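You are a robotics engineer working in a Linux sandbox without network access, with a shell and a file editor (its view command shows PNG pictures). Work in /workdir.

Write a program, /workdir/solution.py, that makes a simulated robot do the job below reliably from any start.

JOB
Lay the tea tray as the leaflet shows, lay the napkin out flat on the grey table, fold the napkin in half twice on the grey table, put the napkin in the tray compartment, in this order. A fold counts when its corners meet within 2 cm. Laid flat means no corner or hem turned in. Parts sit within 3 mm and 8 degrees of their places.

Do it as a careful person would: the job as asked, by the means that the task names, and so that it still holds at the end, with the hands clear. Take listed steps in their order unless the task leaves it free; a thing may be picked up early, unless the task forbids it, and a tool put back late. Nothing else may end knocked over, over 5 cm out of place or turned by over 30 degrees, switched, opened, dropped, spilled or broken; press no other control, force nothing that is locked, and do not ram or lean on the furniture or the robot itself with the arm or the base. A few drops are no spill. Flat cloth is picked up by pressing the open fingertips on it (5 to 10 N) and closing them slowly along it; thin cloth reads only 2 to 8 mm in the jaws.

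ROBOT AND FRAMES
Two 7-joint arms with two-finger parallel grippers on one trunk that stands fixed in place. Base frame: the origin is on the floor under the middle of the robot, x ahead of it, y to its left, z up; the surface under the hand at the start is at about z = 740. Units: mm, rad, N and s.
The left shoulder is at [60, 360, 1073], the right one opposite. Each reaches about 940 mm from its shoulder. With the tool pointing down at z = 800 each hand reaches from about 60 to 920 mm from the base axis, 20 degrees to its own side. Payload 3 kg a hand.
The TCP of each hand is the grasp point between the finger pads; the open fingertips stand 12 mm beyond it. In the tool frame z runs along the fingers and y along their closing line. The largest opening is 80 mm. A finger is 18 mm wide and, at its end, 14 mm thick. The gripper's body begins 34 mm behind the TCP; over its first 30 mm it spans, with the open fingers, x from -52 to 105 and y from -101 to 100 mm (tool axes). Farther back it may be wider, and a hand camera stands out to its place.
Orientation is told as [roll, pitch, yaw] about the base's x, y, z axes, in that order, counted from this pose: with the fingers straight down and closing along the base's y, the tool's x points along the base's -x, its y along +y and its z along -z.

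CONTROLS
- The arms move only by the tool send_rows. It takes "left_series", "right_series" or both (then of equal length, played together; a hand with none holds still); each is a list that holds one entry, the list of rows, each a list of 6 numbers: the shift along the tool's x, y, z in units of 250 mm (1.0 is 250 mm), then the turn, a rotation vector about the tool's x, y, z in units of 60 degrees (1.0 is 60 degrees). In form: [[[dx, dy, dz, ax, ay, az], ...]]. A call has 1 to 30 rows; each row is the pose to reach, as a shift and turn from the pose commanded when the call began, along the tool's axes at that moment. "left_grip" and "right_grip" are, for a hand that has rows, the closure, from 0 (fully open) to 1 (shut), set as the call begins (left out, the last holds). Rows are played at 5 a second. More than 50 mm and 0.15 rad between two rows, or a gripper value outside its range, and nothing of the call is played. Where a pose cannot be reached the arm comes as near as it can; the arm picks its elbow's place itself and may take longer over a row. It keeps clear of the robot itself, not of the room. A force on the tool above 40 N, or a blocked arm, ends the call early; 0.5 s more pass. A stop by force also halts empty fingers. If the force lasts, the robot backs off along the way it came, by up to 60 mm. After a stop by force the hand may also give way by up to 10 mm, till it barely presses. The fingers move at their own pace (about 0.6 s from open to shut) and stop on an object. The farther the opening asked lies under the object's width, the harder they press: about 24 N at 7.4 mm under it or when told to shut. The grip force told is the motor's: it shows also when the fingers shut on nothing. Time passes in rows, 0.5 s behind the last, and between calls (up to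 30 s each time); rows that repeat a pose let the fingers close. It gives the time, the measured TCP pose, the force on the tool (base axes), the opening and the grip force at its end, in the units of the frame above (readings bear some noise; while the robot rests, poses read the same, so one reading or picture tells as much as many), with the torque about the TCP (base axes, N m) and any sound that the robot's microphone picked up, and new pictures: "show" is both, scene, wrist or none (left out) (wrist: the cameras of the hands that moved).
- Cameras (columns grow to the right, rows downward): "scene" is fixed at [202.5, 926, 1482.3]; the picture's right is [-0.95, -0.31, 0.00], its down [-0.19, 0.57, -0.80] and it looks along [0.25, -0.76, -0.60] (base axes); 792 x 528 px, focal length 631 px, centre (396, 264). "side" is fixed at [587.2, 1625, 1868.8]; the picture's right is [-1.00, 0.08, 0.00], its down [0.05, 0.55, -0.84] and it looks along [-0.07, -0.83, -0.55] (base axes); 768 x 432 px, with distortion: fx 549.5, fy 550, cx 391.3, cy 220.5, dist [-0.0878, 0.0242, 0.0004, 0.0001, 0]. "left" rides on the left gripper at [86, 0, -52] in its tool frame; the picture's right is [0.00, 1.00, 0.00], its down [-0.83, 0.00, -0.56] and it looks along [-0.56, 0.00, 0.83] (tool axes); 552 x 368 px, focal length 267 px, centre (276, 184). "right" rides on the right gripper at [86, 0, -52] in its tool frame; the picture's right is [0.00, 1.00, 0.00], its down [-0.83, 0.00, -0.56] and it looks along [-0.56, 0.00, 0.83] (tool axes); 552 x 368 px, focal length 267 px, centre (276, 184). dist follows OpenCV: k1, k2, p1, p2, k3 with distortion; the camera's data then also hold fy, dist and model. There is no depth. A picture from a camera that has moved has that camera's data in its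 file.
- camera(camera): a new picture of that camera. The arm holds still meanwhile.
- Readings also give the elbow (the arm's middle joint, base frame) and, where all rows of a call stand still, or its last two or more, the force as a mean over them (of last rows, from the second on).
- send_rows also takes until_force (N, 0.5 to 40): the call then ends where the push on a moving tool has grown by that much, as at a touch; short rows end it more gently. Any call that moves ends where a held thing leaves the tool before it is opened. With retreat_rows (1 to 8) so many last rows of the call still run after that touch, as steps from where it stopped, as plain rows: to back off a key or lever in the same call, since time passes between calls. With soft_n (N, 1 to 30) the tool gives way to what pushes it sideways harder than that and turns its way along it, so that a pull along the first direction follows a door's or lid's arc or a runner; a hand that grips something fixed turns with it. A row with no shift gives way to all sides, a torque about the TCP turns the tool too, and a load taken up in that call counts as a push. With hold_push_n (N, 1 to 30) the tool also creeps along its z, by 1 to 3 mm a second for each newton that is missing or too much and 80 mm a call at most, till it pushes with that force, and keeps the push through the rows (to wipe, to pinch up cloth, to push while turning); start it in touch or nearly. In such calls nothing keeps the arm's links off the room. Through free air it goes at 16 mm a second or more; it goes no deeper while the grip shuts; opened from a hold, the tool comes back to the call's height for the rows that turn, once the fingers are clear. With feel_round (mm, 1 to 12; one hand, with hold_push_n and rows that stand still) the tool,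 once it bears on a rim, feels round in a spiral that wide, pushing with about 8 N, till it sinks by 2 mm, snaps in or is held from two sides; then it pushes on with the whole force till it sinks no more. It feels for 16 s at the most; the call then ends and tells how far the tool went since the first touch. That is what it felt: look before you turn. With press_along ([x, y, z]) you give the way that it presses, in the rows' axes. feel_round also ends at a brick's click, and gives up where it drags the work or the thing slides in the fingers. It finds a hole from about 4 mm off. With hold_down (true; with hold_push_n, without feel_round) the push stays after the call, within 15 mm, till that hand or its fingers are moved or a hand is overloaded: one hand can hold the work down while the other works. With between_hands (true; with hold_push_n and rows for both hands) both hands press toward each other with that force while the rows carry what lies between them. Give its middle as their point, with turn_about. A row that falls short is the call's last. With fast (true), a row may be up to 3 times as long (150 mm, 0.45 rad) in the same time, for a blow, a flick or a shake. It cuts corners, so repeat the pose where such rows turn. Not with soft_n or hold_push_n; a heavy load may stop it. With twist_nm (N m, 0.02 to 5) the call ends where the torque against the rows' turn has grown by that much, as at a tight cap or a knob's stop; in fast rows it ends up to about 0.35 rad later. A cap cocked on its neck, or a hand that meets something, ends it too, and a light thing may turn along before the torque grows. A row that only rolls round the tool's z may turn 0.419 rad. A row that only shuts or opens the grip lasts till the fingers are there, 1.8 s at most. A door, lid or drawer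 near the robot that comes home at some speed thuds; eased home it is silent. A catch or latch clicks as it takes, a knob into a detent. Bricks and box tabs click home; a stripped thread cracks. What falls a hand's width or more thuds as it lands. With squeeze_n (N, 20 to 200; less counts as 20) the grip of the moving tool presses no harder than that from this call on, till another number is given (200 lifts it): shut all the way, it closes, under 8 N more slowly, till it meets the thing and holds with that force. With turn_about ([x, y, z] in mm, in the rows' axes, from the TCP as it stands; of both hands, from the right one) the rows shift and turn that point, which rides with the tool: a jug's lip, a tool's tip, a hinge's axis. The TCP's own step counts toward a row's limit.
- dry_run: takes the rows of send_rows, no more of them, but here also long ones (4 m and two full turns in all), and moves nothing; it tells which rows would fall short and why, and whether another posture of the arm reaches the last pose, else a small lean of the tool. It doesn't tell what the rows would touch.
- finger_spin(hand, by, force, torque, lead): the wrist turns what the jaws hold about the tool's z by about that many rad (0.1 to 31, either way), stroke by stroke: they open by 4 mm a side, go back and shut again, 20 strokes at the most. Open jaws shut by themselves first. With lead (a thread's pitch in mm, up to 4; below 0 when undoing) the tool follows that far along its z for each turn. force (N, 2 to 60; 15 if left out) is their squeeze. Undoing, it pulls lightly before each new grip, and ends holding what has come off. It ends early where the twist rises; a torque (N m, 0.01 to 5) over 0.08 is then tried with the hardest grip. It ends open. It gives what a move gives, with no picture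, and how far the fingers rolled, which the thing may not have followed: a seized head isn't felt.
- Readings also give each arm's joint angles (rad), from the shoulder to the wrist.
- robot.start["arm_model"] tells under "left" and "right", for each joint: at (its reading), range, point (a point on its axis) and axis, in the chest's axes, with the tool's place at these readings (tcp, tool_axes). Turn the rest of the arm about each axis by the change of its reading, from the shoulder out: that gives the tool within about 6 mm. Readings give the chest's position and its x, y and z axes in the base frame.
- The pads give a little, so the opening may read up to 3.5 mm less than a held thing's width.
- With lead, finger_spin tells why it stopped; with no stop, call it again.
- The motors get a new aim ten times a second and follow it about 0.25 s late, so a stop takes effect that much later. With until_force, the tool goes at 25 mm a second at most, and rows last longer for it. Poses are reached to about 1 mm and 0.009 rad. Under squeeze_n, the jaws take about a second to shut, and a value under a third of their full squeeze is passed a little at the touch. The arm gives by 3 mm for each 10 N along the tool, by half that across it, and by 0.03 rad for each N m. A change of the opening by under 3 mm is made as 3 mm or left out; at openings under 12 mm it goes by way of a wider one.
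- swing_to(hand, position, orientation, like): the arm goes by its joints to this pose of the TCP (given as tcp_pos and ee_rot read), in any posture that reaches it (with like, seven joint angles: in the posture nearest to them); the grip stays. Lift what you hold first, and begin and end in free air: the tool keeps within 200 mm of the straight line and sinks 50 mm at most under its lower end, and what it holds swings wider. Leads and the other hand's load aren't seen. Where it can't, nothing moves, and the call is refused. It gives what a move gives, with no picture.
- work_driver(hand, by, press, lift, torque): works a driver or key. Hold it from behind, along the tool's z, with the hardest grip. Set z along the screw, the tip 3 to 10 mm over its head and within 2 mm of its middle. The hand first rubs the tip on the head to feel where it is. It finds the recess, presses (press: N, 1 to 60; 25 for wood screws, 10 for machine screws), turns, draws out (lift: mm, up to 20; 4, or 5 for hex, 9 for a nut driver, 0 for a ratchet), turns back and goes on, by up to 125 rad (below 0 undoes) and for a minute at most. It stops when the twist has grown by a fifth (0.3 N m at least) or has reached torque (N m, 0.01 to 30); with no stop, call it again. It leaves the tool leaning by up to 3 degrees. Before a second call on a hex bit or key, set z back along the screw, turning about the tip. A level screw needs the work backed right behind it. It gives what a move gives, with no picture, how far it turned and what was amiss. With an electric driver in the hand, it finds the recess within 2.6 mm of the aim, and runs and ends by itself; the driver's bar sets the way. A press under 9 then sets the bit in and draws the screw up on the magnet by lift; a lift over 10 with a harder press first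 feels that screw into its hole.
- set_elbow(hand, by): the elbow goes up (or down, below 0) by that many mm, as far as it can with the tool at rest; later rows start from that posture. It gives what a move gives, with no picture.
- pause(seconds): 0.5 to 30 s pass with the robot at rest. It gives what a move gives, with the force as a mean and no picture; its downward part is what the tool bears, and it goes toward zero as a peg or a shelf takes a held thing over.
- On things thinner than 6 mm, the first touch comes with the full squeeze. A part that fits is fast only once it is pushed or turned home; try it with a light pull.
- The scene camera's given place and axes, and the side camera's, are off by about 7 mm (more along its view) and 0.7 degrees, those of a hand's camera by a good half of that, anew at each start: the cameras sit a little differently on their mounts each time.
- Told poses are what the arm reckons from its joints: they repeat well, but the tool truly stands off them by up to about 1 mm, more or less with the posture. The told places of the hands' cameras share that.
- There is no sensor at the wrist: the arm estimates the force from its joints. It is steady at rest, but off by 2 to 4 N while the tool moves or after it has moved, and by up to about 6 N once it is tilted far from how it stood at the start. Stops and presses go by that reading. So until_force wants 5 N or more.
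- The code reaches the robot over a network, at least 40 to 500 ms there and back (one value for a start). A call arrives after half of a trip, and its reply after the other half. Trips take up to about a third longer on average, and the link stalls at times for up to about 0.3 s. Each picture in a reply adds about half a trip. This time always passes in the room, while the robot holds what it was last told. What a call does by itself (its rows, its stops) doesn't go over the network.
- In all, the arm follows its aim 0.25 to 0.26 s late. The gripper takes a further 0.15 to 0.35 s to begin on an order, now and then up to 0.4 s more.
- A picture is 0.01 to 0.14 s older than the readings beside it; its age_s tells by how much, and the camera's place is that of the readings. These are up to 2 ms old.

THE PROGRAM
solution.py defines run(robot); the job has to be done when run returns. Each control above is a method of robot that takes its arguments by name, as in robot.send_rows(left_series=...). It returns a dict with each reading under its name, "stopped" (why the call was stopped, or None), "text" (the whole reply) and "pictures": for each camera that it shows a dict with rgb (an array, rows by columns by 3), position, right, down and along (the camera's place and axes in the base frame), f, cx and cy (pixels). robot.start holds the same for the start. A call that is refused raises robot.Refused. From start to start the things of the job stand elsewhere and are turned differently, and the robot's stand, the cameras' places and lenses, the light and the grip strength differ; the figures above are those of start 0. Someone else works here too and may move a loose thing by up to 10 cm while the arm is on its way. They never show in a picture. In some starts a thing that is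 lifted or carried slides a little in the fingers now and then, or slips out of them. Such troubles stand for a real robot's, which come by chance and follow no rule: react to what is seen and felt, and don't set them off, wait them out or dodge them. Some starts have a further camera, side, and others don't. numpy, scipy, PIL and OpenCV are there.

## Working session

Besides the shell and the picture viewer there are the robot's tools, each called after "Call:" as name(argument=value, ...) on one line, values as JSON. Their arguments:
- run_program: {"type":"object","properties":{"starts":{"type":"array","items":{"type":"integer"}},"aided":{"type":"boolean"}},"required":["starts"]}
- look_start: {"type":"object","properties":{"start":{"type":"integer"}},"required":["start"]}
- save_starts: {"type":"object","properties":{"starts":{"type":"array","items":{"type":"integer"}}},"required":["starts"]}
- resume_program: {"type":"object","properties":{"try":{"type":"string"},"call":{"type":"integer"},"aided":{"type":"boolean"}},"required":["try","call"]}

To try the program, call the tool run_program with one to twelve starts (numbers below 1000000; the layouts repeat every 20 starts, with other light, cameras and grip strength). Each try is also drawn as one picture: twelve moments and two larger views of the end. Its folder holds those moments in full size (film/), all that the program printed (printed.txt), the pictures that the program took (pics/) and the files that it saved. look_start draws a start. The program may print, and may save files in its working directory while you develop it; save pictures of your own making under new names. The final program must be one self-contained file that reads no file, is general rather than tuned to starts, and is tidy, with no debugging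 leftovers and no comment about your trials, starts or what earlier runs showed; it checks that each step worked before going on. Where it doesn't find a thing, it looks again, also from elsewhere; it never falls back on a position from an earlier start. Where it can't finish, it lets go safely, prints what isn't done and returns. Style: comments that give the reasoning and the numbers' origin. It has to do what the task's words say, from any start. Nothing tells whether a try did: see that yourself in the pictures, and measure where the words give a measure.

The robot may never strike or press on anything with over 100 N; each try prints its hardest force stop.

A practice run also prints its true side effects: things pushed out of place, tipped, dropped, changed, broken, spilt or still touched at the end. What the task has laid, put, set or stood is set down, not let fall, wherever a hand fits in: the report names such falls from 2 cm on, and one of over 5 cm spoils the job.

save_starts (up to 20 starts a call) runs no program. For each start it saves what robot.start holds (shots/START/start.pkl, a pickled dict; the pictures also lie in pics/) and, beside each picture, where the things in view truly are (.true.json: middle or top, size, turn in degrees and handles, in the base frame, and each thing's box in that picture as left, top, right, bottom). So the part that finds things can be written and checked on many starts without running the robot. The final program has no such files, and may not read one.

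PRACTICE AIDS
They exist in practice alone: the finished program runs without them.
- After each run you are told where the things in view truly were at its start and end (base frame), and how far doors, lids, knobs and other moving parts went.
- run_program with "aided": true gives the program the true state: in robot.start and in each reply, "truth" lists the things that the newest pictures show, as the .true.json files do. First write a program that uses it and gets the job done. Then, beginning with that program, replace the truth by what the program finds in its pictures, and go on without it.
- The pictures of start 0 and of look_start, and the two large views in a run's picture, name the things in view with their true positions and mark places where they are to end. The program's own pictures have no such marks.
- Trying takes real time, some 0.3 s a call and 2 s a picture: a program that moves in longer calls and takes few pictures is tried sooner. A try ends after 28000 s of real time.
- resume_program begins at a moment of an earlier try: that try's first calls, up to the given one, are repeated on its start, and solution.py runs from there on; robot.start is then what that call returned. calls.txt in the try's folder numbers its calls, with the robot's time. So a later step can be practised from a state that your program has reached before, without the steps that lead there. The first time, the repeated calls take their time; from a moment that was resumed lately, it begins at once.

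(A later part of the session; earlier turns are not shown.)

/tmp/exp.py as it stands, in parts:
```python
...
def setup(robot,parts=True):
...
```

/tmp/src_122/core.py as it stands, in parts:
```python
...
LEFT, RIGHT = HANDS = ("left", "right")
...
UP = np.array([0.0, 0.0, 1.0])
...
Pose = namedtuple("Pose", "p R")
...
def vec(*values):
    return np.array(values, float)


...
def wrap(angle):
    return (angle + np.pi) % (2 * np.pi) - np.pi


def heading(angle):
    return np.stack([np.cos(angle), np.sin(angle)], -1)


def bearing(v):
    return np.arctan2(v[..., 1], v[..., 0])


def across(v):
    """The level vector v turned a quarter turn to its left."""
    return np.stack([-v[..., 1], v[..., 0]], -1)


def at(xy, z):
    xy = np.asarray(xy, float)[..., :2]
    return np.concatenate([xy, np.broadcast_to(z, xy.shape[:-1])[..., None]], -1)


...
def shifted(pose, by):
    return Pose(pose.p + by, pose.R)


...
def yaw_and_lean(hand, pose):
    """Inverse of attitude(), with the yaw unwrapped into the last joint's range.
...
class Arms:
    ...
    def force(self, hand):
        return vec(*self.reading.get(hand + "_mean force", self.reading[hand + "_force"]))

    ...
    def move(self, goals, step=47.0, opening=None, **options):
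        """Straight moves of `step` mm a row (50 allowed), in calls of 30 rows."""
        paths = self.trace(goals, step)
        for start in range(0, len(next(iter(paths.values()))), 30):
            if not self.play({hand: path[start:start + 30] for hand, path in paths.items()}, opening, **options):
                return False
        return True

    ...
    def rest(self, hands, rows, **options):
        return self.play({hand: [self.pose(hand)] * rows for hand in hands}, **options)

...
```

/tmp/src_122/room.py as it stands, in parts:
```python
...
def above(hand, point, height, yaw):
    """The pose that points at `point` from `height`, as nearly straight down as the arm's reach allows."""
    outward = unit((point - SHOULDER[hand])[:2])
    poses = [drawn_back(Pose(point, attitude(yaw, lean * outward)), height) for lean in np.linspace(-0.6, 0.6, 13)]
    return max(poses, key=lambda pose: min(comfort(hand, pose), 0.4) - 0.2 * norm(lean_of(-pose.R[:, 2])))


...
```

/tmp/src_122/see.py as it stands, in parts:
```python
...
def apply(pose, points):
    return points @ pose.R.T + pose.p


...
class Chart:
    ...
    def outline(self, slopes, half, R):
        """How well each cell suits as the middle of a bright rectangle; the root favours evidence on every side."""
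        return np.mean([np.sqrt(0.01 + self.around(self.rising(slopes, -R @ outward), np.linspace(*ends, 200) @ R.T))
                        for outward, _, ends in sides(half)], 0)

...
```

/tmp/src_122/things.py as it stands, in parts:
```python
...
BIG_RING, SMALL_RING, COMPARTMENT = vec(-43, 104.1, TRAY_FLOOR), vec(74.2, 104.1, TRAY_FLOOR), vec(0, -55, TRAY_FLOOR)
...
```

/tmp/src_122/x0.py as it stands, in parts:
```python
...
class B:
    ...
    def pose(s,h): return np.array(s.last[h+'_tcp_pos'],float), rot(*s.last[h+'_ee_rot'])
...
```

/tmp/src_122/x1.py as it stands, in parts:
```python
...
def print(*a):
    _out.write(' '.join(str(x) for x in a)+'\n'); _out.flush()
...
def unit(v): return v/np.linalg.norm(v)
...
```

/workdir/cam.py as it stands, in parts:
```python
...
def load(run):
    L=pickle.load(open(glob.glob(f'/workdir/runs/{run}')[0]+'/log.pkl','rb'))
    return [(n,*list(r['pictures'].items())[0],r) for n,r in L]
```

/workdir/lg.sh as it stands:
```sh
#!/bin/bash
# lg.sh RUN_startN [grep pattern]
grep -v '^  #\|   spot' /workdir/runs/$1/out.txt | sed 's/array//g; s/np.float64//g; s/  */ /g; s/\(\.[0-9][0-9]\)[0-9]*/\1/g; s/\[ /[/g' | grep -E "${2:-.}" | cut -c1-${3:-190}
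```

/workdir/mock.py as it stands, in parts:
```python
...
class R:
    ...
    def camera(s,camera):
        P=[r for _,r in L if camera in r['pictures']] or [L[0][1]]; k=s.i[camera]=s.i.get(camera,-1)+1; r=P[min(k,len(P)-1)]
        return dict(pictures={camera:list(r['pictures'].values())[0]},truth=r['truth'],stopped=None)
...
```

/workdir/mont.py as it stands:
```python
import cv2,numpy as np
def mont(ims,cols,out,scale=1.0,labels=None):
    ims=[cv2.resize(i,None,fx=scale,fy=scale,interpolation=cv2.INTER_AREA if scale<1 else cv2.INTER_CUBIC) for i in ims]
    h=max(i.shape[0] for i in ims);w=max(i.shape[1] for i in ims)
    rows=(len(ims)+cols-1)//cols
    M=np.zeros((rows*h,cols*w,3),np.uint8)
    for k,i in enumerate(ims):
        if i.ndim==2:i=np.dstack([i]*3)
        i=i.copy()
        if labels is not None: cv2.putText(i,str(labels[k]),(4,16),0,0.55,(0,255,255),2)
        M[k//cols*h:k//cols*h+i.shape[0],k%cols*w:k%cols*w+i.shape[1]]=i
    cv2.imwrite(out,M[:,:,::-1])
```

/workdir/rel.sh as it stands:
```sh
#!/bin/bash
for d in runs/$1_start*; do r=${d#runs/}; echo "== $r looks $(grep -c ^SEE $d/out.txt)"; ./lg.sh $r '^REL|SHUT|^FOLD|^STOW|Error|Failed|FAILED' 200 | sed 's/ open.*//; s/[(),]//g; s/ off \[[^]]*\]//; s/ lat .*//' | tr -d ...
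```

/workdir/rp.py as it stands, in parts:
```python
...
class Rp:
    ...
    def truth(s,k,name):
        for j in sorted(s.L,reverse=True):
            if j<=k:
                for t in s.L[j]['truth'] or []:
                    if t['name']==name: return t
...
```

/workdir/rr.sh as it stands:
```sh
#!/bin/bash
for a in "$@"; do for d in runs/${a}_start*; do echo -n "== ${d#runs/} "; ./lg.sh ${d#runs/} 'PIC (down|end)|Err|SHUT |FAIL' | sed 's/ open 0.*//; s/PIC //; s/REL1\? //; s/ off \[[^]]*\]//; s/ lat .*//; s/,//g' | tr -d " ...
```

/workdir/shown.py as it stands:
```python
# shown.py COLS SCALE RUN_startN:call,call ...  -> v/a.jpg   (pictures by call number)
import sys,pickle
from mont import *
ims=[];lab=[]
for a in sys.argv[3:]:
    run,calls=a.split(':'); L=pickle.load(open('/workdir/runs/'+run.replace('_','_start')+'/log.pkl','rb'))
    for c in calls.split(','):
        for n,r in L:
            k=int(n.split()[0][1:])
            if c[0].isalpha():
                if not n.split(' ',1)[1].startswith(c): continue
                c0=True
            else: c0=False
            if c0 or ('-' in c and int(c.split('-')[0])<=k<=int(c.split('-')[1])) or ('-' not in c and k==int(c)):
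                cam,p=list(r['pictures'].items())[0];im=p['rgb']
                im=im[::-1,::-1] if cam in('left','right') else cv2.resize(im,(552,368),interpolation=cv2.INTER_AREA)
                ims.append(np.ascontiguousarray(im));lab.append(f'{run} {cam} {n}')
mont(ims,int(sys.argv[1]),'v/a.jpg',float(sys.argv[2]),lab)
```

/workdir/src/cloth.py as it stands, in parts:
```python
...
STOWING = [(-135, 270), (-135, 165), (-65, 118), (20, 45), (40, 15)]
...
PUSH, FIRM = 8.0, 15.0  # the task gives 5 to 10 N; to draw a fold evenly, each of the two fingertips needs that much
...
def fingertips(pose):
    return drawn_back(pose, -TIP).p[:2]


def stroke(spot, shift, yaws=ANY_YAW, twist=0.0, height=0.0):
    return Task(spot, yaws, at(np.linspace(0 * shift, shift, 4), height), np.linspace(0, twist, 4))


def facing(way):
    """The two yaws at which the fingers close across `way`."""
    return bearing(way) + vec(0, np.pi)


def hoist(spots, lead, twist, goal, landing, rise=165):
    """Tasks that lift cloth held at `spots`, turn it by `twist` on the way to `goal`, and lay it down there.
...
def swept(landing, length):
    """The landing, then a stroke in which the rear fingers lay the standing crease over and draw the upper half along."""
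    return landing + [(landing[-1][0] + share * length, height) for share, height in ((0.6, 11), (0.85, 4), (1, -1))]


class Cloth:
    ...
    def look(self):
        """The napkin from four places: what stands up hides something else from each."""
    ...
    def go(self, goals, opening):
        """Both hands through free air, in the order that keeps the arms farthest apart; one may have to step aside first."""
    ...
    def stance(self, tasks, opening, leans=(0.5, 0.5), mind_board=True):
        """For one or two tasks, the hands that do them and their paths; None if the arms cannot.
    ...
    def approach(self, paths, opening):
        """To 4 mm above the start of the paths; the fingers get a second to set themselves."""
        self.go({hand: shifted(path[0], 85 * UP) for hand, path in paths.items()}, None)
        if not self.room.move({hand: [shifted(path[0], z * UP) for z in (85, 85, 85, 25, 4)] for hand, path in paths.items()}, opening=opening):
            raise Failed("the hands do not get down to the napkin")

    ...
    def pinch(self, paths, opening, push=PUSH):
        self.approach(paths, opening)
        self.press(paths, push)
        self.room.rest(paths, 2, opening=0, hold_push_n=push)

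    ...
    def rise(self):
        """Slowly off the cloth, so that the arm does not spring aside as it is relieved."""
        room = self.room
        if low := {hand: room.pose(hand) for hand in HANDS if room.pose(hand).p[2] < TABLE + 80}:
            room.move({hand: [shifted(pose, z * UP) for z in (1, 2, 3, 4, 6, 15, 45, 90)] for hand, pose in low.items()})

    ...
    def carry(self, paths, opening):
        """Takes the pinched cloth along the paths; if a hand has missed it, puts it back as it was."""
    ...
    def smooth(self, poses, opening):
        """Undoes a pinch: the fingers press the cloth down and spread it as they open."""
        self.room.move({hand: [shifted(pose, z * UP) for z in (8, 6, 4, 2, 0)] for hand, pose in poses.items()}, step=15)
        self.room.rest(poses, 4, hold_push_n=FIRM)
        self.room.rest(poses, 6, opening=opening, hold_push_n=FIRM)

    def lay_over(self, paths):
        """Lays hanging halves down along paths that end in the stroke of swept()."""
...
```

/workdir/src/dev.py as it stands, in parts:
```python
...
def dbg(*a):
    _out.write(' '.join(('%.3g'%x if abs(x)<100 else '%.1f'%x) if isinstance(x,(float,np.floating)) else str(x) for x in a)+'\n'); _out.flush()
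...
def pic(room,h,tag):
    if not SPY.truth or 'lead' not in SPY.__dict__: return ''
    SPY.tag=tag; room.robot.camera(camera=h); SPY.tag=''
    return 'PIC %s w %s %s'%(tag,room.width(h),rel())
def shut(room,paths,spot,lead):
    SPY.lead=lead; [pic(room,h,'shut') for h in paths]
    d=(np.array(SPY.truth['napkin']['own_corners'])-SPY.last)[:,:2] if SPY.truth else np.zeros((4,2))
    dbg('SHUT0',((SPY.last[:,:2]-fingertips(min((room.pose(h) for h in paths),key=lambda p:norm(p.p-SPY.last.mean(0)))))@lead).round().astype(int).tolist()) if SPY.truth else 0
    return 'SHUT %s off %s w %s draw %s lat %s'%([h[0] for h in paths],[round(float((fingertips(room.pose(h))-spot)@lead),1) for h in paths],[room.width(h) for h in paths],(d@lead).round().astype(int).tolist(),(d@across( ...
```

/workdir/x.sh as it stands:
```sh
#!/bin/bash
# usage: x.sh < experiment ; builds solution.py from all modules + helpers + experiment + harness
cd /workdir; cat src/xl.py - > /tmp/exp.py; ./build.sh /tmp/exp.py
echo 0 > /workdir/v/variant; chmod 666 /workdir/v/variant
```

```bash
cd /workdir; for r in 061 122; do ./rel.sh $r | grep -E '^F 1' | sed 's/SHUT0.*REL1/REL1/'; done; sed -n '/def stow/,/def fold_twice/p' /tmp/src_053/cloth.py; grep -n "LANDING\b" /tmp/src_053/cloth.py | head -3; sed -n '/def stow/,/def fold_twice/p' /tmp/src_122/cloth.py; cat src/room.py
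```

```text
F 1 lean [0.0 0.0] twist -1.1 0 0 len 299 lead -179.0 SHUT [r l] w [1.8 4.9] draw [-21 -20 13 17] REL1 [5 -2] [9 2] 
F 1 lean [0.0 0.13] twist -1.1 0 0 len 299 lead 179.8 SHUT [r l] w [1.8 1.8] draw [-22 -22 31 15] REL1 [4 -9] [-4 -9] 
F 1 lean [0.13 0.0] twist -1.1 0 0 len 304 lead -177.3 SHUT [r l] w [1.9 4.2] draw [-22 -22 15 17] REL1 [0 -4] [6 3] 
F 1 lean [0.13 0.0] twist -1.1 0 0 len 299 lead 177.5 SHUT [r l] w [2.0 6.7] draw [-19 -19 16 12] REL1 [6 -4] [1 -5] 
F 1 lean [0.13 0.0] twist -1.1 0 0 len 297 lead 178.3 SHUT [r l] w [2.0 2.0] draw [-17 -22 16 16] REL1 [8 -1] [10 -3] 
F 1 lean [0.28 0.13] twist -1.1 35 70 len 300 lead -179.9 SHUT [r l] w [5.8 6.0] draw [-23 -19 17 17] REL1 [4 2] [16 6] 
F 1 lean [0.13 0.13] twist -1.1 0 0 len 297 lead -179.9 SHUT [r l] w [1.8 1.8] draw [-21 -21 16 16] REL1 [3 0] [16 -3] 
F 1 lean [0.13 0.0] twist -1.1 0 0 len 298 lead 178.4 REL1 [5 -2] [5 -4] 
F 1 lean [0.13 0.0] twist -1.1 0 0 len 295 lead -179.7 REL1 [2 -2] [4 0] 
F 1 lean [0.13 0.28] twist -0.9 0 0 len 304 lead 177.9 REL1 [3 -5] [8 1] 
    def stow(self, sheet):
        room = self.room
        line = sheet.mirror_line(3, 0)
        lead = across(line[1] - line[0])
        ahead, aside = vec(lead, across(lead)) @ (sheet.outline - sheet.middle).T
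        bite, end = (58, 22) if VARIANT else (15, 45)
        spot = sheet.middle + (ahead[abs(aside) < 15].max() - bite) * lead
        goal = apply(room.tray, COMPARTMENT) - at(spot, TABLE)
        for twist in sorted(wrap(bearing(room.tray.R[:, 0]) - bearing(lead)) + np.arange(-2, 3) * np.pi, key=abs):
            landing = [goal + at((ahead - 70 + end) * heading(bearing(lead) + twist), height) for ahead, height in LANDING]
            offsets = vec(0 * UP, 20 * UP, 250 * UP, at(landing[0], 250), *landing)
            if paths := self.stance([Task(spot, facing(across(lead)), offsets, twist * (np.arange(len(offsets)) > 2))], 70 if VARIANT else 40):
                break
        else:
            raise Failed("the hand cannot get from the napkin to the compartment")
        if VARIANT:
            self.pinch(paths, 80, FIRM)
        else:
            self.go({hand: shifted(path[0], 85 * UP) for hand, path in paths.items()}, 80)
            room.move({hand: shifted(path[0], 11 * UP) for hand, path in paths.items()})
            room.rest(paths, 8, opening=0)
        dbg(shut(self.room, paths, spot, lead))
        self.carry(paths, 80)
        dbg(setattr(SPY, 'lead', heading(bearing(lead) + twist)))
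        if VARIANT:
            self.smooth({hand: shifted(path[-1], -8 * UP) for hand, path in paths.items()}, 80)
        else:
            room.rest(paths, 2, opening=30)

    def fold_twice(self):
12:LANDING = [(-140, 165), (-60, 115), (20, 65), (70, 8)]
365:            offsets = vec(0 * UP, 20 * UP, 165 * UP, *(at((ahead + farther) * lead, height) for ahead, height in LANDING))
384:            landing = [goal + at((ahead - 70 + end) * heading(bearing(lead) + twist), height) for ahead, height in LANDING]
    def stow(self, sheet):
        """Carries the folded napkin by its open corner, where one finger keeps the four plies from shifting."""
        room = self.room
        tip = sheet.tips[np.argmin(sheet.tips @ sum(self.leads.values()))]
        line = sheet.mirror_line(0, 0)
        lead = max(heading(bearing(line[1] - line[0]) + bearing(DIAGONALS)), key=lambda way: way @ (tip - sheet.middle))
        bite = 68
        spot = tip - bite * lead
        goal = apply(room.tray, COMPARTMENT) - at(spot, TABLE)
        for twist in sorted(wrap(bearing(room.tray.R[:, 0]) + bearing(DIAGONALS) - bearing(lead)), key=abs):
            landing = [goal + at((ahead + NAPKIN / 8 ** 0.5 - bite) * heading(bearing(lead) + twist), height) for ahead, height in STOWING]
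            offsets = vec(0 * UP, 20 * UP, 250 * UP, at(landing[0], 250), *landing)
            if paths := self.stance([Task(spot, facing(across(lead)), offsets, twist * (np.arange(len(offsets)) > 2))], 80):
                break
        else:
            raise Failed("the hand cannot get from the napkin to the compartment")
        dbg("STOW", twist, "bite", (SPY.last[:, :2] - spot) @ lead, (SPY.last[:, :2] - spot) @ across(lead)) if SPY.truth else 0
        self.pinch(paths, 80, FIRM)
        dbg(shut(self.room, paths, spot, lead))
        self.carry({hand: path[:-2] for hand, path in paths.items()}, 80)
        dbg(setattr(SPY, 'lead', heading(bearing(lead) + twist)))
        room.move({hand: path[-2:] for hand, path in paths.items()}, step=8)
        self.smooth({hand: shifted(path[-1], -8 * UP) for hand, path in paths.items()}, 80)

    def fold_twice(self):


# ---------------------------------------------------------------- the room


def eye_pose(target, distance, yaw=0.0, tilt=0.0):
    """The tool's pose at which its camera looks at `target`, `tilt` ahead of straight down."""
    R = attitude(yaw, (CAMERA_PITCH - tilt) * heading(yaw))
    return Pose(target - distance * (R @ CAMERA.R)[:, 2] - R @ CAMERA.p, R)


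# Between them these two views cover the table's front half. A hand with nothing to do waits here.
LOOKOUT = {LEFT: eye_pose(vec(510, 420, TABLE), 440), RIGHT: eye_pose(vec(510, -290, TABLE), 440)}
HANDS_APART = 230.0  # two half widths of a hand, and some air


def hand_boxes(opening):
    """Fingers, palm, camera and wrist as boxes: least and greatest x, half width in y, and z of the front face."""
    finger = opening / 2
    return vec([-9, 9, finger + 14.5, TIP], [-11, 11, finger + 21, -6], [-11, 11, finger + 27, -14], [-20, 20, 101, -34],
               [-32, 32, 102, -42], [-52, 0, 18, -43], [0, 115, 20, -46], [-55, 55, 55, -100])


def clearance(pose, opening, points, radii=0.0, enough=50):
    """The least distance from the hand to these points or balls, up to `enough`; below zero they are in its way."""
    near = norm(points - drawn_back(pose, 130).p) - radii < 180 + enough
    x, y, z = local(pose, points[near]).T
    x_low, x_high, half, front = hand_boxes(opening).T[..., None]
    back = np.where(front > -100, -115, -280)
    beyond = np.stack([np.maximum(x_low - x, x - x_high), abs(y) - half, np.maximum(z - front, back - z)], -1)
    distances = norm(np.maximum(beyond, 0)) + np.minimum(beyond.max(-1), 0)
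    return np.min(distances - np.broadcast_to(radii, near.shape)[near], initial=enough)


def hand_corners(pose, opening):
    return apply(pose, np.vstack([box((low, high), (-half, half), [z]) for low, high, half, z in hand_boxes(opening)]))


def arm_balls(hand, pose):
    """Centres and radii of balls that fill the arm from the hand up to the elbow. The forearm bulges inward."""
    (wrist, slope), top = wrist_of(hand, pose), drawn_back(pose, WRIST_BACK).p
    inward = SIDE[hand] * np.cross(pose.R[:, 2], unit(top - wrist))
    upward = np.sin(slope) * UP - np.cos(slope) * unit(at(wrist - SHOULDER[hand], 0))
    balls = [(drawn_back(pose, back).p, 52) for back in (110, 155, 200, 245)]
    balls += [(wrist + up * upward + aside * inward, radius) for up, aside, radius in
              ((0, 0, 56), (0, 75, 52), (70, 85, 42), (140, 80, 40), (210, 40, 58), (290, 0, 62), (393, 0, 100))]
    return map(np.array, zip(*balls))


def arm_gap(poses, opening):
    """The least distance between the two arms, with the hands at these poses."""
    balls = {hand: tuple(arm_balls(hand, poses[hand])) for hand in HANDS}
    (left, left_radii), (right, right_radii) = balls.values()
    gaps = [np.min(norm(left[:, None] - right) - left_radii[:, None] - right_radii)]
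    shell = np.vstack([box(np.linspace(low, high, 4), np.linspace(-half, half, 7), (z, z - 40))
                       for low, high, half, z in hand_boxes(opening)])
    for hand in HANDS:
        gaps.append(clearance(poses[OTHER[hand]], opening, apply(poses[hand], shell), enough=100))
        gaps.append(clearance(poses[OTHER[hand]], opening, *balls[hand], enough=100))
    return min(gaps)


def above(hand, point, height, yaw):
    """The pose that points at `point` from `height`, as nearly straight down as the arm's reach allows."""
    outward = unit((point - SHOULDER[hand])[:2])
    poses = [drawn_back(Pose(point, attitude(yaw, lean * outward)), height) for lean in np.linspace(-0.6, 0.6, 13)]
    return max(poses, key=lambda pose: min(comfort(hand, pose), 0.4) - 0.2 * norm(lean_of(-pose.R[:, 2])))


class Room(Arms):
    """Keeps track of where things are, and moves the hands clear of them."""

    def __init__(self, robot):
        super().__init__(robot)
        self.chart = Chart(vec(550, 0), vec(400, 850), 3.0)  # all that the arms reach
        self.mount, self.parts, self.seated = {}, {}, set()
        self.table = self.leaflet = self.board = self.tray = None
        self.napkin = np.zeros((0, 3))
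        self.false_leads = []  # places where the part now wanted seemed to be, but from close by was not

    # ------------------------------------------------------------ looking

    def look(self, hand):
        picture = self.robot.camera(camera=hand)["pictures"][hand]
        if hand not in self.mount:
            self.mount[hand] = rough_mount(picture)
        view = View(picture, self.mount[hand]).hide_fingers(self.width(hand))
        if self.leaflet:  # its pictures of the things must not pass for the things
            view.hide(self.leaflet_points())
        return view

    def look_round(self, hand, point, height, turns=(-0.8, 0.8)):
        """Pictures of a place from above it; turning the wrist takes the camera round it."""
        yaws = bearing(point - SHOULDER[hand]) - SIDE[hand] * 0.3 + vec(*turns)
        now = yaw_and_lean(hand, self.pose(hand))[0]
        views = []
        for yaw in yaws if abs(yaws[0] - now) < abs(yaws[-1] - now) else yaws[::-1]:
            self.go(hand, above(hand, point, height, yaw), opening=80)
            views.append(self.look(hand))
        return views

    def survey(self):
        """Finds the table and what is on it, and the hand cameras' true mounts."""
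        views = []
        for poses in ({hand: eye_pose(vec(690, 50 + 230 * SIDE[hand], TABLE), 490, tilt=0.45) for hand in HANDS}, LOOKOUT):
            self.move({hand: [pose, pose] for hand, pose in poses.items()}, opening=80)
            views += [self.look(hand) for hand in HANDS]
        chart, slopes = self.chart, self.chart.slopes(views, TABLE)
        self.table = chart.best_pose(lambda R: chart.outline(slopes, TABLE_HALF, R), range(-4, 5))
        self.find_tray(views)
        slopes *= self.bare_table(views)[..., None]

        def leaflet_foot(R):
            # Of all the lines on the leaflet, only its foot has plain table in front of it.
            rise, foot = chart.rising(slopes, R[:, 0]), vec(-LEAFLET_HALF[0], 0, 0)
            return (chart.around(rise, (grid((0, LEAFLET_HALF[1]), 3) + foot) @ R.T)
                    - chart.around(rise, (grid((6, LEAFLET_HALF[1]), 3) + foot - vec(16, 0, 0)) @ R.T))
        self.leaflet = chart.best_pose(leaflet_foot, range(-20, 21))
        self.find_board(views)
        for hand, name, model in ((LEFT, "board", board_edges), (RIGHT, "tray", tray_edges)):
            own = views[HANDS.index(hand)::2] + self.look_round(hand, getattr(self, name).p, 270, (-1.3, 0, 1.3))
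            self.mount[hand], pose = fine_mount([view.picture for view in own], self.mount[hand], getattr(self, name), model)
            setattr(self, name, pose)
            self.go(hand, LOOKOUT[hand])
            dbg("MOUNT", hand, self.mount[hand] * [1, 1, 1, 57, 57, 57], off(name, pose))
        dbg("ROOM", off("table", self.table), off("leaflet", self.leaflet))

    def on_table(self, points, margin=15):
        return outside(self.table, TABLE_HALF, points) < -margin

    def bare_table(self, views):
        """The chart's cells that are on the table and clear of the tray and the napkin."""
        return (self.on_table(self.chart.points) & (outside(self.tray, TRAY_HALF, self.chart.points) > 20)
                & ~grown(self.chart.share(views, "yellow", TABLE) > 0, 3))

    def find_tray(self, views):
        chart = self.chart
        wood = chart.share(views, "wood", TABLE + 16) * self.on_table(chart.points, 10)
        rough = chart.best_pose(lambda R: chart.around(wood, grid(TRAY_HALF, chart.cell) @ R.T), range(0, 180, 3))
        poses = [fit(views, nudged(rough, vec(0, 0, 0, 0, 0, way)), tray_edges, LEVEL, (12, 7, 4, 2)) for way in (0, np.pi)]
        # The outline is the same either way round; the rings tell which it is.
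        self.tray = max(poses, key=lambda pose: sum(
            scan([view], pose, lambda *seen: tray_edges(*seen)[-4:], grid((9, 9), 1.5), 2.5)[0] for view in views))
        if chart.read(wood, apply(self.tray, grid(TRAY_HALF, 10))).mean() < 0.35:
            raise Failed("the tea tray is not to be seen")

    def find_board(self, views):
        chart = self.chart
        allowed = self.bare_table(views) & (outside(self.leaflet, LEAFLET_HALF + vec(0, 60), chart.points) > 20)
        slopes = chart.slopes(views, TABLE + BOARD_TOP) * allowed[..., None]
        rough = chart.best_pose(lambda R: chart.outline(slopes, BOARD_HALF, R), range(-90, 90, 3))
        self.board = fit(views, rough, board_edges, LEVEL, (6, 3))

    def overview(self):
        """Looks from both lookouts, and searches anew for whatever is not where it was."""
        for hand in HANDS:
            self.go(hand, LOOKOUT[hand], opening=80)
        views = [self.look(hand) for hand in HANDS]
        riding = {part: compose(inverse(self.tray), self.parts[part]) for part in self.seated}
        self.tray = fit(views, self.tray, tray_edges, LEVEL, (5, 2))
        dbg("TRAY", agreement(views[1:], self.tray, tray_edges)[0], off("tray", self.tray))
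        if agreement(views[1:], self.tray, tray_edges)[0] < 0.45:
            self.find_tray(views)
        self.parts.update({part: compose(self.tray, pose) for part, pose in riding.items()})
        self.find_napkin(views)
        self.find_parts(views)

    def find_napkin(self, views):
        """Points that the napkin may fill: those that every view shows yellow. Crumpled, it is about 60 mm high."""
        on_table = self.on_table(self.chart.points, 0)
        self.napkin = np.vstack([
            at(self.chart.points[::3, ::3][grown(on_table & (self.chart.share(views, "yellow", z) > 0.9), -2)[::3, ::3]], z)
            for z in TABLE + vec(5, 25, 45, 60)])

    def worth_a_look(self, points):
        return np.all([self.on_table(points)] + [norm(points - place[:2]) > 35 for place in self.false_leads], 0)

    def find_parts(self, views):
        """Confirms the parts that are still in their places, then searches what is left of the pictures for the others."""
        lost = []
        for part in (TEAPOT, CUP, LID, SAUCER, INFUSER):  # the most distinct first
            pose = self.parts.get(part)
            near = [view for view in views if pose and view.shows(apply(pose, part.points)).mean() > 0.6]
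            if pose and (part in self.seated or not near or max(
                    likeness([view], fit([view], pose, part.edges, LEVEL, (4, 2)), part) for view in near) > 0.45):
                continue
            lost.append(part)
            self.parts.pop(part, None)
        for view, (part, pose) in itertools.product(views, self.parts.items()):
            part.hide(view, pose)
        for part in lost:
            score, pose = find_part(views, part, self.chart, self.worth_a_look(self.chart.points), self.ground)
            dbg("FOUND", part.name, score, off(part, pose))
            if score > 0.45:
                self.parts[part] = pose
                for view in views:
                    part.hide(view, pose)

    # ------------------------------------------------------------ what is where

    def seat(self, part):
        """The part's place as the leaflet shows it. The teapot's handle (its x) points to the small ring."""
        support, offset = SEATS[part]
        return compose(self.tray if support is None else self.parts[support], Pose(offset, np.eye(3)))

    def sits(self, part, mm, degrees):
        """Whether the part is within these limits of its seat."""
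        error = compose(inverse(self.seat(part)), self.parts[part])
        shift, twist = apply(error, part.middle) - part.middle, abs(bearing(error.R[:, 0])) * (part is TEAPOT)
        return max(norm(shift[:2]), abs(shift[2])) < mm and max(tilt_of(error), twist) < np.radians(degrees)

    def ground(self, points):
        return (TABLE + BOARD_TOP * (outside(self.board, BOARD_HALF, points) < 0)
                + TRAY_FLOOR * (outside(self.tray, TRAY_HALF, points) < 0))

    def leaflet_points(self):
        face = grid(LEAFLET_HALF + vec(0, 15), 16)
        return apply(self.leaflet, at(face, np.minimum(1.55 * (face[:, 0] + LEAFLET_HALF[0]), LEAFLET_TOP)))  # it leans back 33 degrees

    def obstacles(self, *but):
        """Points of the wall at the table's right end and of all that stands on the table, but for the things named."""
        rims = [np.linspace(*ends, 70) for half in (TRAY_HALF, TRAY_HALF - TRAY_WALL) for _, _, ends in sides(half)]
        rims.append(grid((TRAY_HALF[0], TRAY_WALL / 2), 5) + vec(0, DIVIDER_Y, 0))
        wall = box(np.arange(-345, 345, 25), [-TABLE_HALF[1]], np.arange(0, 700, 25))
        return np.vstack([apply(self.tray, at(np.vstack(rims), TRAY_RIM)), apply(self.table, wall), self.leaflet_points(),
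                          *([] if "napkin" in but else [self.napkin]),
                          *(apply(pose, part.points) for part, pose in self.parts.items() if part not in but)])

    # ------------------------------------------------------------ moving

    def route(self, hand, goal, load):
        """Waypoints to `goal`: the straight line, or else the least rise and detour that keep clear and within reach.

        load: points of what the hand holds, in the tool frame.
        """
        start, obstacles, routes = self.pose(hand), self.obstacles(), []
        nearest = cKDTree(obstacles)

        def room_at(pose):
            room = min(clearance(pose, 80, obstacles), arm_gap({hand: pose, OTHER[hand]: self.pose(OTHER[hand])}, 80) / 2)
            if load is not None:
                room = min(room, nearest.query(apply(pose, load[::5]), distance_upper_bound=50)[0].min())
            return min(room / 15, 1 + 3 * comfort(hand, pose), 1)

        enough = min(room_at(start), room_at(goal)) - 0.1
        for rise, outward in itertools.product((None, 0, 40, 80, 130), (0, 70)):
            level = max(start.p[2], goal.p[2]) + (rise or 0)
            ends = [start, goal] if rise is None else [Pose(at(pose.p, level), pose.R) for pose in (start, goal)]
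            middle = between(hand, *ends, [0.5])[0]
            points = [ends[0], shifted(middle, outward * unit(at(middle.p - SHOULDER[hand], 0))), ends[1], goal]
            room = min(room_at(pose) for a, b in zip([start] + points, points)
                       for pose in between(hand, a, b, np.linspace(0, 1, rows_needed(hand, a, b, 25) + 1)[1:]))
            if room >= enough:
                return points
            routes.append((room, points))
        dbg("NO CLEAR ROUTE", enough, [r[0] for r in routes])
        return best_of(routes)

    def go(self, hand, goal, load=None, opening=None):
        """Through free air to `goal`."""
        def raised(pose):
            return Pose(at(pose.p, max(pose.p[2], TABLE + 150)), pose.R)  # above the lidded teapot

        # Straight lines wind the arm up little by little, till its elbow is at the wall or a joint at its
        # limit. So long ways with an empty hand go by the joints, and end in the plain posture.
        far = load is None and (norm((goal.p - self.pose(hand).p)[:2]) > 120 or norm(goal.p - self.pose(hand).p) > 170)
        for by_joints, outward in ((far, 0), (True, 0), (True, 120)):
            if by_joints:
                # Close under its shoulder the arm can jam at the ends of its wrist joints; outward it comes free.
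                start = shifted(raised(self.pose(hand)), outward * unit(at(self.pose(hand).p - SHOULDER[hand], 0)))
                if norm(start.p - self.pose(hand).p) > 5:
                    self.move({hand: start}, opening=opening)
                self.swing(hand, raised(goal))
            if rows_needed(hand, self.pose(hand), goal, 3) == 1 and (opening or 0) < self.width(hand) + 3:
                return
            if self.move({hand: self.route(hand, goal, load)}, step=47 if load is None else 35, opening=opening):
                return
            if "left the tool" in (self.reading["stopped"] or ""):
                raise Failed("it slipped out of the fingers")
        raise Failed(f"the {hand} hand does not get to its goal")
```

```bash
cd /workdir; grep -A14 'FOLD 2' runs/123_start4/out.txt | tail -1 | cut -c1-200; grep -E '^  #18[1-5]' runs/123_start4/out.txt | cut -c1-260
cat > /tmp/common.py <<'E'
def held_state(robot):
    room,c=setup(robot,True)
    ends=vec(*(fingertips(room.pose(h)) for h in HANDS)); lead=SPY.lead=across(unit(ends[0]-ends[1]))
    return room,c,ends,lead
def side_pic(room,tag,cam='left'):
    SPY.tag=tag; room.robot.camera(camera=cam); SPY.tag=''
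def stow_paths(c,spot,lead,landing,opening):
    room=c.room
    for twist in sorted(wrap(bearing(room.tray.R[:, 0]) + vec(0, np.pi) - bearing(lead)), key=abs):
        if paths := c.stance(hoist(spot[None], lead, twist, apply(room.tray, COMPARTMENT), landing, landing[0][1]), opening):
            return paths,heading(bearing(lead)+twist)
def final(c):
    room=c.room; c.rise(); m=apply(room.tray, COMPARTMENT); room.go(RIGHT,above(RIGHT,m,200,yaw_and_lean(RIGHT,room.pose(RIGHT))[0]),opening=80); dbg(pic(room,RIGHT,'end'))
E
cat /tmp/common.py - > /tmp/e1.py <<'E'
def run(robot):
    room,c,ends,lead=held_state(robot)
    P={h:room.pose(h) for h in HANDS}
    room.rest(HANDS,2,opening=30)
    room.move({h:[shifted(P[h],at(a*lead,z)) for a,z in ((-12,-2),(-22,-4),(-34,-9),(-34,-11),(-34,-11))] for h in HANDS},step=5); dbg(pic(room,RIGHT,'back'))
    room.move({h:[shifted(P[h],at(-34*lead,30))]*3 for h in HANDS},step=10); dbg(pic(room,RIGHT,'up'))
    c.rise()
    paths,way=stow_paths(c,ends.mean(0)-3*lead,lead,swept(STOWING,26),30)
    [(h,path)]=paths.items()
    c.go({h:shifted(path[0],85*UP)},80); dbg(pic(room,h,'over'))
    room.move({h:[shifted(path[0],z*UP) for z in (30,11,11)]},step=20); dbg(pic(room,h,'round'))
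    room.rest(paths,8,opening=0); dbg(pic(room,h,'take'))
    c.lay_over(paths); dbg(pic(room,h,'swept'))
    final(c)
E
./x.sh < /tmp/e1.py && python3 mock.py 123_4 183 | tail -3; tail -3 /tmp/m_start4/out.txt | cut -c1-200
```

```text
  #171 send_rows {'hold_push_n': 15.0}  L[471.7,143.7,756.1][0.0,-0.37,-1.03] w54.0 F[-1.49,-0.01,13.66] R[543.8,25.4,754.5][-0.0,0.0,2.11] w53.6 F[-1.13,-2.35,14.04] t338.1   rt439 
  #181 camera {'camera': 'right'}    rt513 
  #182 send_rows   L[462.9,137.7,771.7][0.0,-0.36,-1.57] w2.5 F[-0.6,-1.3,1.6] R[462.6,-1.8,769.2][-0.0,0.0,1.58] w2.9 F[-0.8,-0.5,2.0] t358.3   rt546 
  #183 camera {'camera': 'right'}    rt548 
  #184 send_rows {'right_grip': 0.25, 'left_grip': 0.25}  L[463.3,137.5,771.2][0.01,-0.36,-1.58] w60.1 F[-0.9,-1.09,1.45] R[462.8,-2.1,769.4][0.0,0.0,1.57] w60.5 F[-0.86,-0.9,0.55] t360.9   rt557 
  #185 camera {'camera': 'right'}    rt559 
2108 solution.py
calls 17 time 2 ok
  #26 send_rows {'right_grip': 0.0}  R[463.8,-217.2,948.0][0.0,0.0,2.01] w80.0 F[0,0,0] t358.3   rt2 
  #27 camera {'camera': 'right'}    rt2 
PIC end w 80.0 REL back [12, -3, -3, -6] side [-2, -1, 5, -2] max 18 top 753 open 0.26
```

Call:
resume_program(try="123_start4", call=182, aided=true)

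```text
start 4: the program ran to its end; ended at 412 s after 27 calls; force stops 0; side effects: none; picture: runs/124_start4/film.png
truly, at the start (base frame, mm): tea tray middle [487.0, -267.0, 752.0], turned -155.0 degrees; clay teapot middle [574.0, 445.0, 779.0], turned -70.0 degrees; tea infuser middle [434.0, 510.0, 773.0], turned -89.0 degrees; teapot lid middle [435.0, 426.0, 763.0], turned -89.0 degrees; cup saucer middle [319.0, 388.0, 756.0], turned 29.0 degrees; tea cup middle [351.0, 514.0, 769.0], turned -89.0 degrees; napkin middle [508.0, 66.0, 761.0], its own corners [[414.0, 42.0, 741.0], [453.0, 141.0, 741.0], [524.0, 125.0, 743.0], [541.0, -47.0, 741.0]], 28% lying open; grey table top [585.0, 58.0, 740.0], turned 90.0 degrees; tray compartment top [464.0, -217.0, 748.0], turned -155.0 degrees; leaflet middle [809.0, 93.0, 873.0], turned -90.0 degrees
truly, at the end (base frame, mm): tea tray middle [487.0, -267.0, 752.0], turned -155.0 degrees; clay teapot middle [574.0, 445.0, 779.0], turned -70.0 degrees; tea infuser middle [434.0, 510.0, 773.0], turned -89.0 degrees; teapot lid middle [435.0, 426.0, 763.0], turned -89.0 degrees; cup saucer middle [319.0, 388.0, 756.0], turned 29.0 degrees; tea cup middle [351.0, 514.0, 769.0], turned -89.0 degrees; napkin middle [482.0, -209.0, 751.0], its own corners [[593.0, -227.0, 749.0], [589.0, -229.0, 750.0], [584.0, -256.0, 754.0], [577.0, -247.0, 749.0]], 28% lying open; grey table top [585.0, 58.0, 740.0], turned 90.0 degrees; tray compartment top [464.0, -217.0, 748.0], turned -155.0 degrees; white parts board middle [449.0, 469.0, 744.0], turned -89.0 degrees
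```

```bash
cd /workdir; ./lg.sh 124_start4 '^PIC|Err|FAIL' | sed 's/ open 0.*//'; python3 shown.py 5 0.6 124_4:back,up,over,round,take,lift,hang,down,swept,end
```

```text
PIC back w 29.5 REL back [12, -2, 3, -12] side [-9, 0, 6, 3] max 27 top 766
PIC up w 29.5 REL back [12, -2, 3, -12] side [-10, 0, 6, 4] max 27 top 768
PIC over w 79.9 REL back [12, -2, 3, -12] side [-10, 0, 6, 4] max 27 top 768
PIC round w 79.9 REL back [12, -2, 3, -12] side [-10, 0, 6, 4] max 27 top 768
PIC take w 2.2 REL back [13, -2, 0, -10] side [-9, 0, 5, 3] max 26 top 769
PIC lift w 2.2 REL back [13, -2, 0, -10] side [-9, 0, 6, 3] max 26 top 783
PIC hang w 2.2 HANG [188, 180, 166, 164]
PIC down w 2.2 REL back [11, 7, -7, -11] side [-9, -8, 14, 3] max 29 top 778
PIC swept w 30.2 REL back [12, 7, -8, -11] side [-8, -8, 13, 3] max 29 top 771
PIC end w 79.9 REL back [12, 7, -8, -11] side [-8, -8, 14, 3] max 31 top 771
```

View /workdir/v/a.jpg

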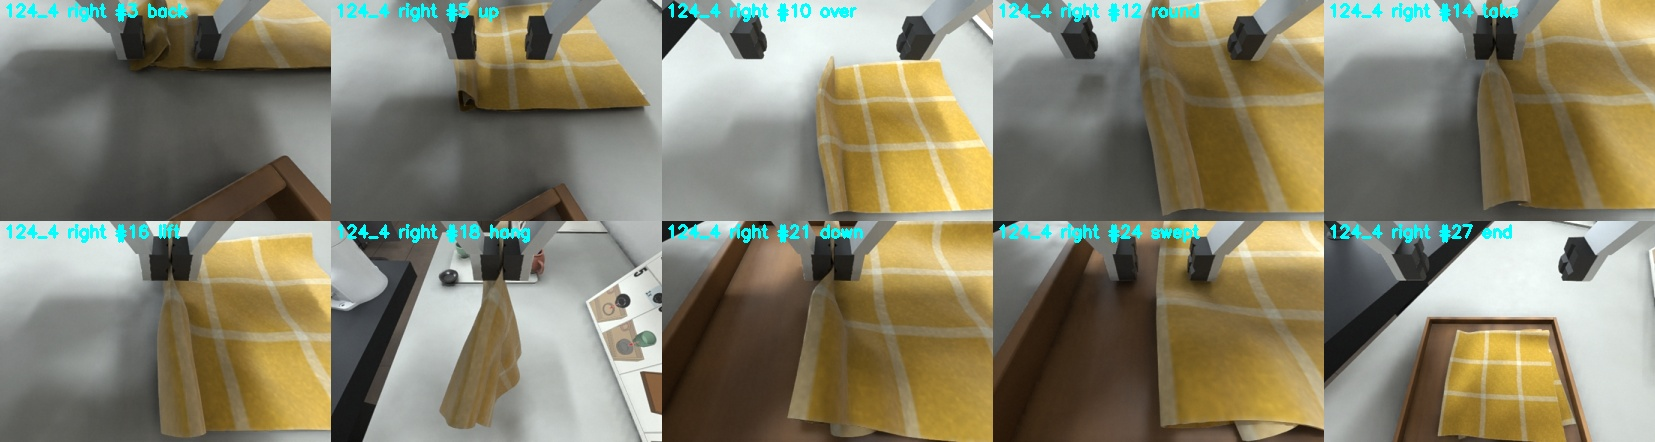

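```bash
cd /workdir
cat >> /tmp/common.py <<'E'
def finish_fold(room,c,lead,length=40):
    P={h:room.pose(h) for h in HANDS}
    room.rest(HANDS,2,opening=30)
    room.move({h:[shifted(P[h],at(a*length*lead,z-15)) for a,z in ((0.6,11),(0.85,4),(1,-1),(1,-1))] for h in HANDS},step=5); dbg(pic(room,RIGHT,'swept'))
    c.rise(); dbg(pic(room,RIGHT,'folded')); SPY.last=vec(*SPY.truth['napkin']['own_corners'])
def pinch_stow(c,spot,lead,bite,opening):
    room=c.room; e=81-bite
    paths,way=stow_paths(c,spot,lead,[(-135,250),(-135,125),(-60,85),(e+10,45),(e+25,30),(e+12,16),(e,8)],opening)
    [(h,path)]=paths.items()
    c.pinch(paths,opening,FIRM); dbg(shut(room,paths,spot,SPY.lead))
    c.carry({h:path[:-2]},opening); SPY.lead=heading(bearing(SPY.lead)+bearing(way)-bearing(lead))
    room.move({h:path[-2:]},step=6); dbg(pic(room,h,'down'))
    c.smooth({h:shifted(path[-1],-8*UP)},opening); dbg(pic(room,h,'open'))
    final(c)
E
cat /tmp/common.py - > /tmp/e1.py <<'E'
def run(robot):
    room,c,ends,lead=held_state(robot)
    finish_fold(room,c,lead)
    s=c.look(); a=(s.outline-s.middle)@lead; b=(s.outline-s.middle)@across(lead)
    pinch_stow(c,s.middle+(a[abs(b)<15].max()-58)*lead,lead,58,80)
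E
./x.sh < /tmp/e1.py && python3 mock.py 123_4 183 | tail -3; tail -2 /tmp/m_start4/out.txt | cut -c1-200
```

```text
2113 solution.py
calls 26 time 4 ok
  #38 camera {'camera': 'right'}    rt4 
PIC end w 80.0 REL back [12, -3, -3, -6] side [-2, -1, 5, -2] max 18 top 753 open 0.26
```

Call:
resume_program(try="123_start4", call=182, aided=true)

```text
start 4: the program ran to its end; ended at 433 s after 38 calls; force stops 0; side effects: none; picture: runs/125_start4/film.png
truly, at the start (base frame, mm): tea tray middle [487.0, -267.0, 752.0], turned -155.0 degrees; clay teapot middle [574.0, 445.0, 779.0], turned -70.0 degrees; tea infuser middle [434.0, 510.0, 773.0], turned -89.0 degrees; teapot lid middle [435.0, 426.0, 763.0], turned -89.0 degrees; cup saucer middle [319.0, 388.0, 756.0], turned 29.0 degrees; tea cup middle [351.0, 514.0, 769.0], turned -89.0 degrees; napkin middle [508.0, 66.0, 761.0], its own corners [[414.0, 42.0, 741.0], [453.0, 141.0, 741.0], [524.0, 125.0, 743.0], [541.0, -47.0, 741.0]], 28% lying open; grey table top [585.0, 58.0, 740.0], turned 90.0 degrees; tray compartment top [464.0, -217.0, 748.0], turned -155.0 degrees; leaflet middle [809.0, 93.0, 873.0], turned -90.0 degrees
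truly, at the end (base frame, mm): tea tray middle [487.0, -267.0, 752.0], turned -155.0 degrees; clay teapot middle [574.0, 445.0, 779.0], turned -70.0 degrees; tea infuser middle [434.0, 510.0, 773.0], turned -89.0 degrees; teapot lid middle [435.0, 426.0, 763.0], turned -89.0 degrees; cup saucer middle [319.0, 388.0, 756.0], turned 29.0 degrees; tea cup middle [351.0, 514.0, 769.0], turned -89.0 degrees; napkin middle [450.0, -223.0, 756.0], its own corners [[546.0, -250.0, 750.0], [533.0, -269.0, 750.0], [549.0, -261.0, 754.0], [540.0, -264.0, 749.0]], 22% lying open; grey table top [585.0, 58.0, 740.0], turned 90.0 degrees; tray compartment top [464.0, -217.0, 748.0], turned -155.0 degrees; white parts board middle [449.0, 469.0, 744.0], turned -89.0 degrees
```

```bash
cd /workdir; ./lg.sh 125_start4 '^PIC|Err|FAIL|SHUT ' | sed 's/ open 0.*//'; python3 shown.py 4 0.6 125_4:swept,folded,shut,lift,hang,down,open,end
```

```text
PIC swept w 29.5 REL back [17, -6, -4, -7] side [-11, 2, 9, 1] max 29 top 753
PIC folded w 29.5 REL back [17, -6, -5, -7] side [-11, 2, 8, 1] max 30 top 753
SHUT ['r'] off [-2.5] w [6.8] draw [23, 22, 24, 20] lat [-9, -10, -13, -7]
PIC lift w 3.2 REL back [13, -7, -8, 1] side [-14, 3, 6, 4] max 29 top 800
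PIC hang w 3.2 HANG [136, 111, 90, 130]
PIC down w 3.6 REL back [10, -10, 1, -1] side [-10, 3, 5, 1] max 25 top 798
PIC open w 79.9 REL back [8, -12, 7, -3] side [-8, 3, 3, 2] max 23 top 778
PIC end w 79.9 REL back [8, -12, 6, -3] side [-8, 3, 3, 2] max 23 top 778
```

View /workdir/v/a.jpg

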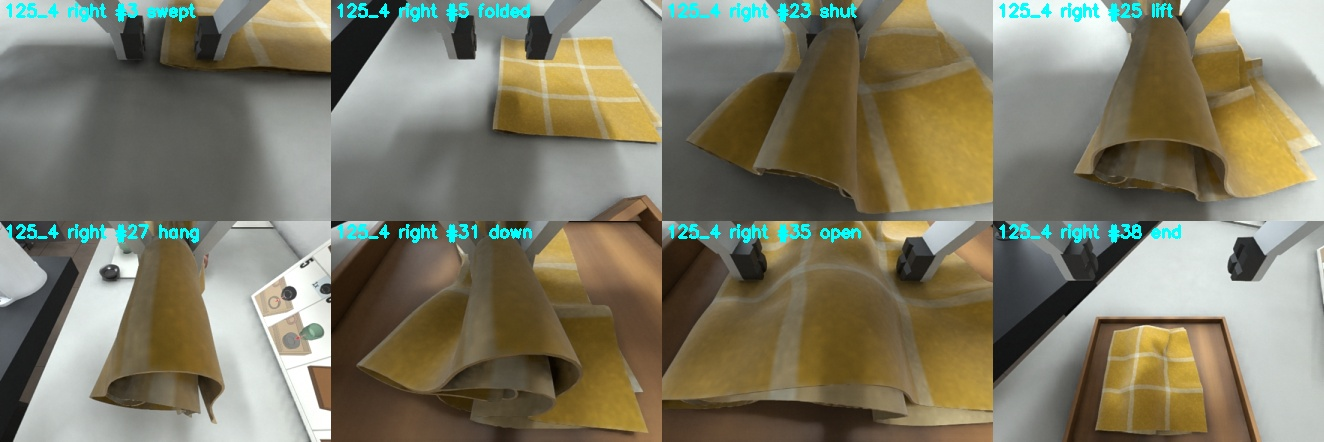

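```bash
cd /workdir; cat > absd.py <<'E'
import sys,pickle,numpy as np
for a in sys.argv[1:]:
    run,tags=a.split(':'); L=pickle.load(open('/workdir/runs/'+run.replace('_','_start')+'/log.pkl','rb'))
    for n,r in L:
        if n.split(' ',1)[1].startswith(tuple(tags.split(','))):
            for t in r['truth'] or []:
                if t['name']=='napkin': print(run,n,np.array(t['own_corners']).astype(int).tolist(),t['top_z'])
E
python3 absd.py 123_4:down,open 124_4:back,up,take 125_4:swept,folded
```

```text
123_4 #144 down [[399, -66, 742], [680, 96, 741], [688, 94, 744], [404, -68, 742]] 769.0
123_4 #183 down [[599, -6, 741], [587, -13, 742], [590, -20, 746], [584, -14, 741]] 781.0
123_4 #185 open [[599, -6, 741], [587, -13, 742], [590, -20, 746], [584, -14, 741]] 761.0
124_4 #3 back [[621, 4, 741], [607, -5, 742], [612, -11, 746], [597, -8, 741]] 766.0
124_4 #5 up [[622, 5, 741], [608, -4, 742], [613, -11, 746], [598, -8, 741]] 768.0
124_4 #14 take [[619, 2, 741], [604, -7, 743], [606, -12, 748], [596, -10, 741]] 769.0
125_4 #3 swept [[602, -3, 741], [579, -15, 742], [581, -22, 747], [578, -14, 741]] 753.0
125_4 #5 folded [[601, -3, 741], [578, -16, 742], [579, -22, 747], [577, -15, 741]] 753.0
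```

```bash
cd /workdir
cat /tmp/common.py - > /tmp/e1.py <<'E'
def run(robot):
    room,c,ends,lead=held_state(robot)
    room.rest(HANDS,3,opening=60); c.rise()
    s=c.look(); side=across(lead); C=SPY.last[:,:2]
    hem=(C@side).min()-6; b=s.outline@side; a=s.outline@lead
    spine=a[abs(b-hem+8)<6].max()+2; tail=(C@lead).min()
    dbg('hem',hem,spine,tail)
    p=lambda a,b:a*lead+b*side
    paths=c.stance([stroke(p(spine+14.5+8,hem-8),-8*lead,facing(side)),stroke(p(tail-14.5-8,hem),8*lead,facing(side))],0)
    dbg({h:(yaw_and_lean(h,q[0]),q[0].p) for h,q in paths.items()})
    c.approach(paths,0); stop,push=paths
    room.move({push:shifted(paths[push][0],-3*UP)},step=1); room.rest([push],3); f=room.force(push)[2]; z=room.pose(push).p[2]; dbg('touch',z,f)
    room.move({stop:paths[stop][-1]},step=2)
    for k in (0,6,12,18):
        room.move({push:Pose(at(paths[push][-1].p[:2]+k*lead,z+0.3),paths[push][0].R)},step=2); dbg(k,pic(room,push,'push'),pic(room,stop,'stop')[:0])
    room.move({push:shifted(room.pose(push),at(-20*lead,2))},step=4); dbg(pic(room,push,'off'))
    c.rise(); dbg(pic(room,push,'end'))
E
./x.sh < /tmp/e1.py && python3 mock.py 123_4 183 | tail -3; grep -v '^  #' /tmp/m_start4/out.txt | cut -c1-300 | tail -12
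```

```text
2125 solution.py
AttributeError: 'NoneType' object has no attribute 'items'


REL back [9, -3, 0, -6] side [-7, 0, 7, 1] max 17 top 761 open 0.27

hem -1.37 -457.0 -599.0
Traceback (most recent call last):
  File "/workdir/solution.py", line 2087, in run
    try: _run(SPY)
         ~~~~^^^^^
  File "/workdir/solution.py", line 2034, in run
    dbg({h:(yaw_and_lean(h,q[0]),q[0].p) for h,q in paths.items()})
                                                    ^^^^^^^^^^^
AttributeError: 'NoneType' object has no attribute 'items'
```

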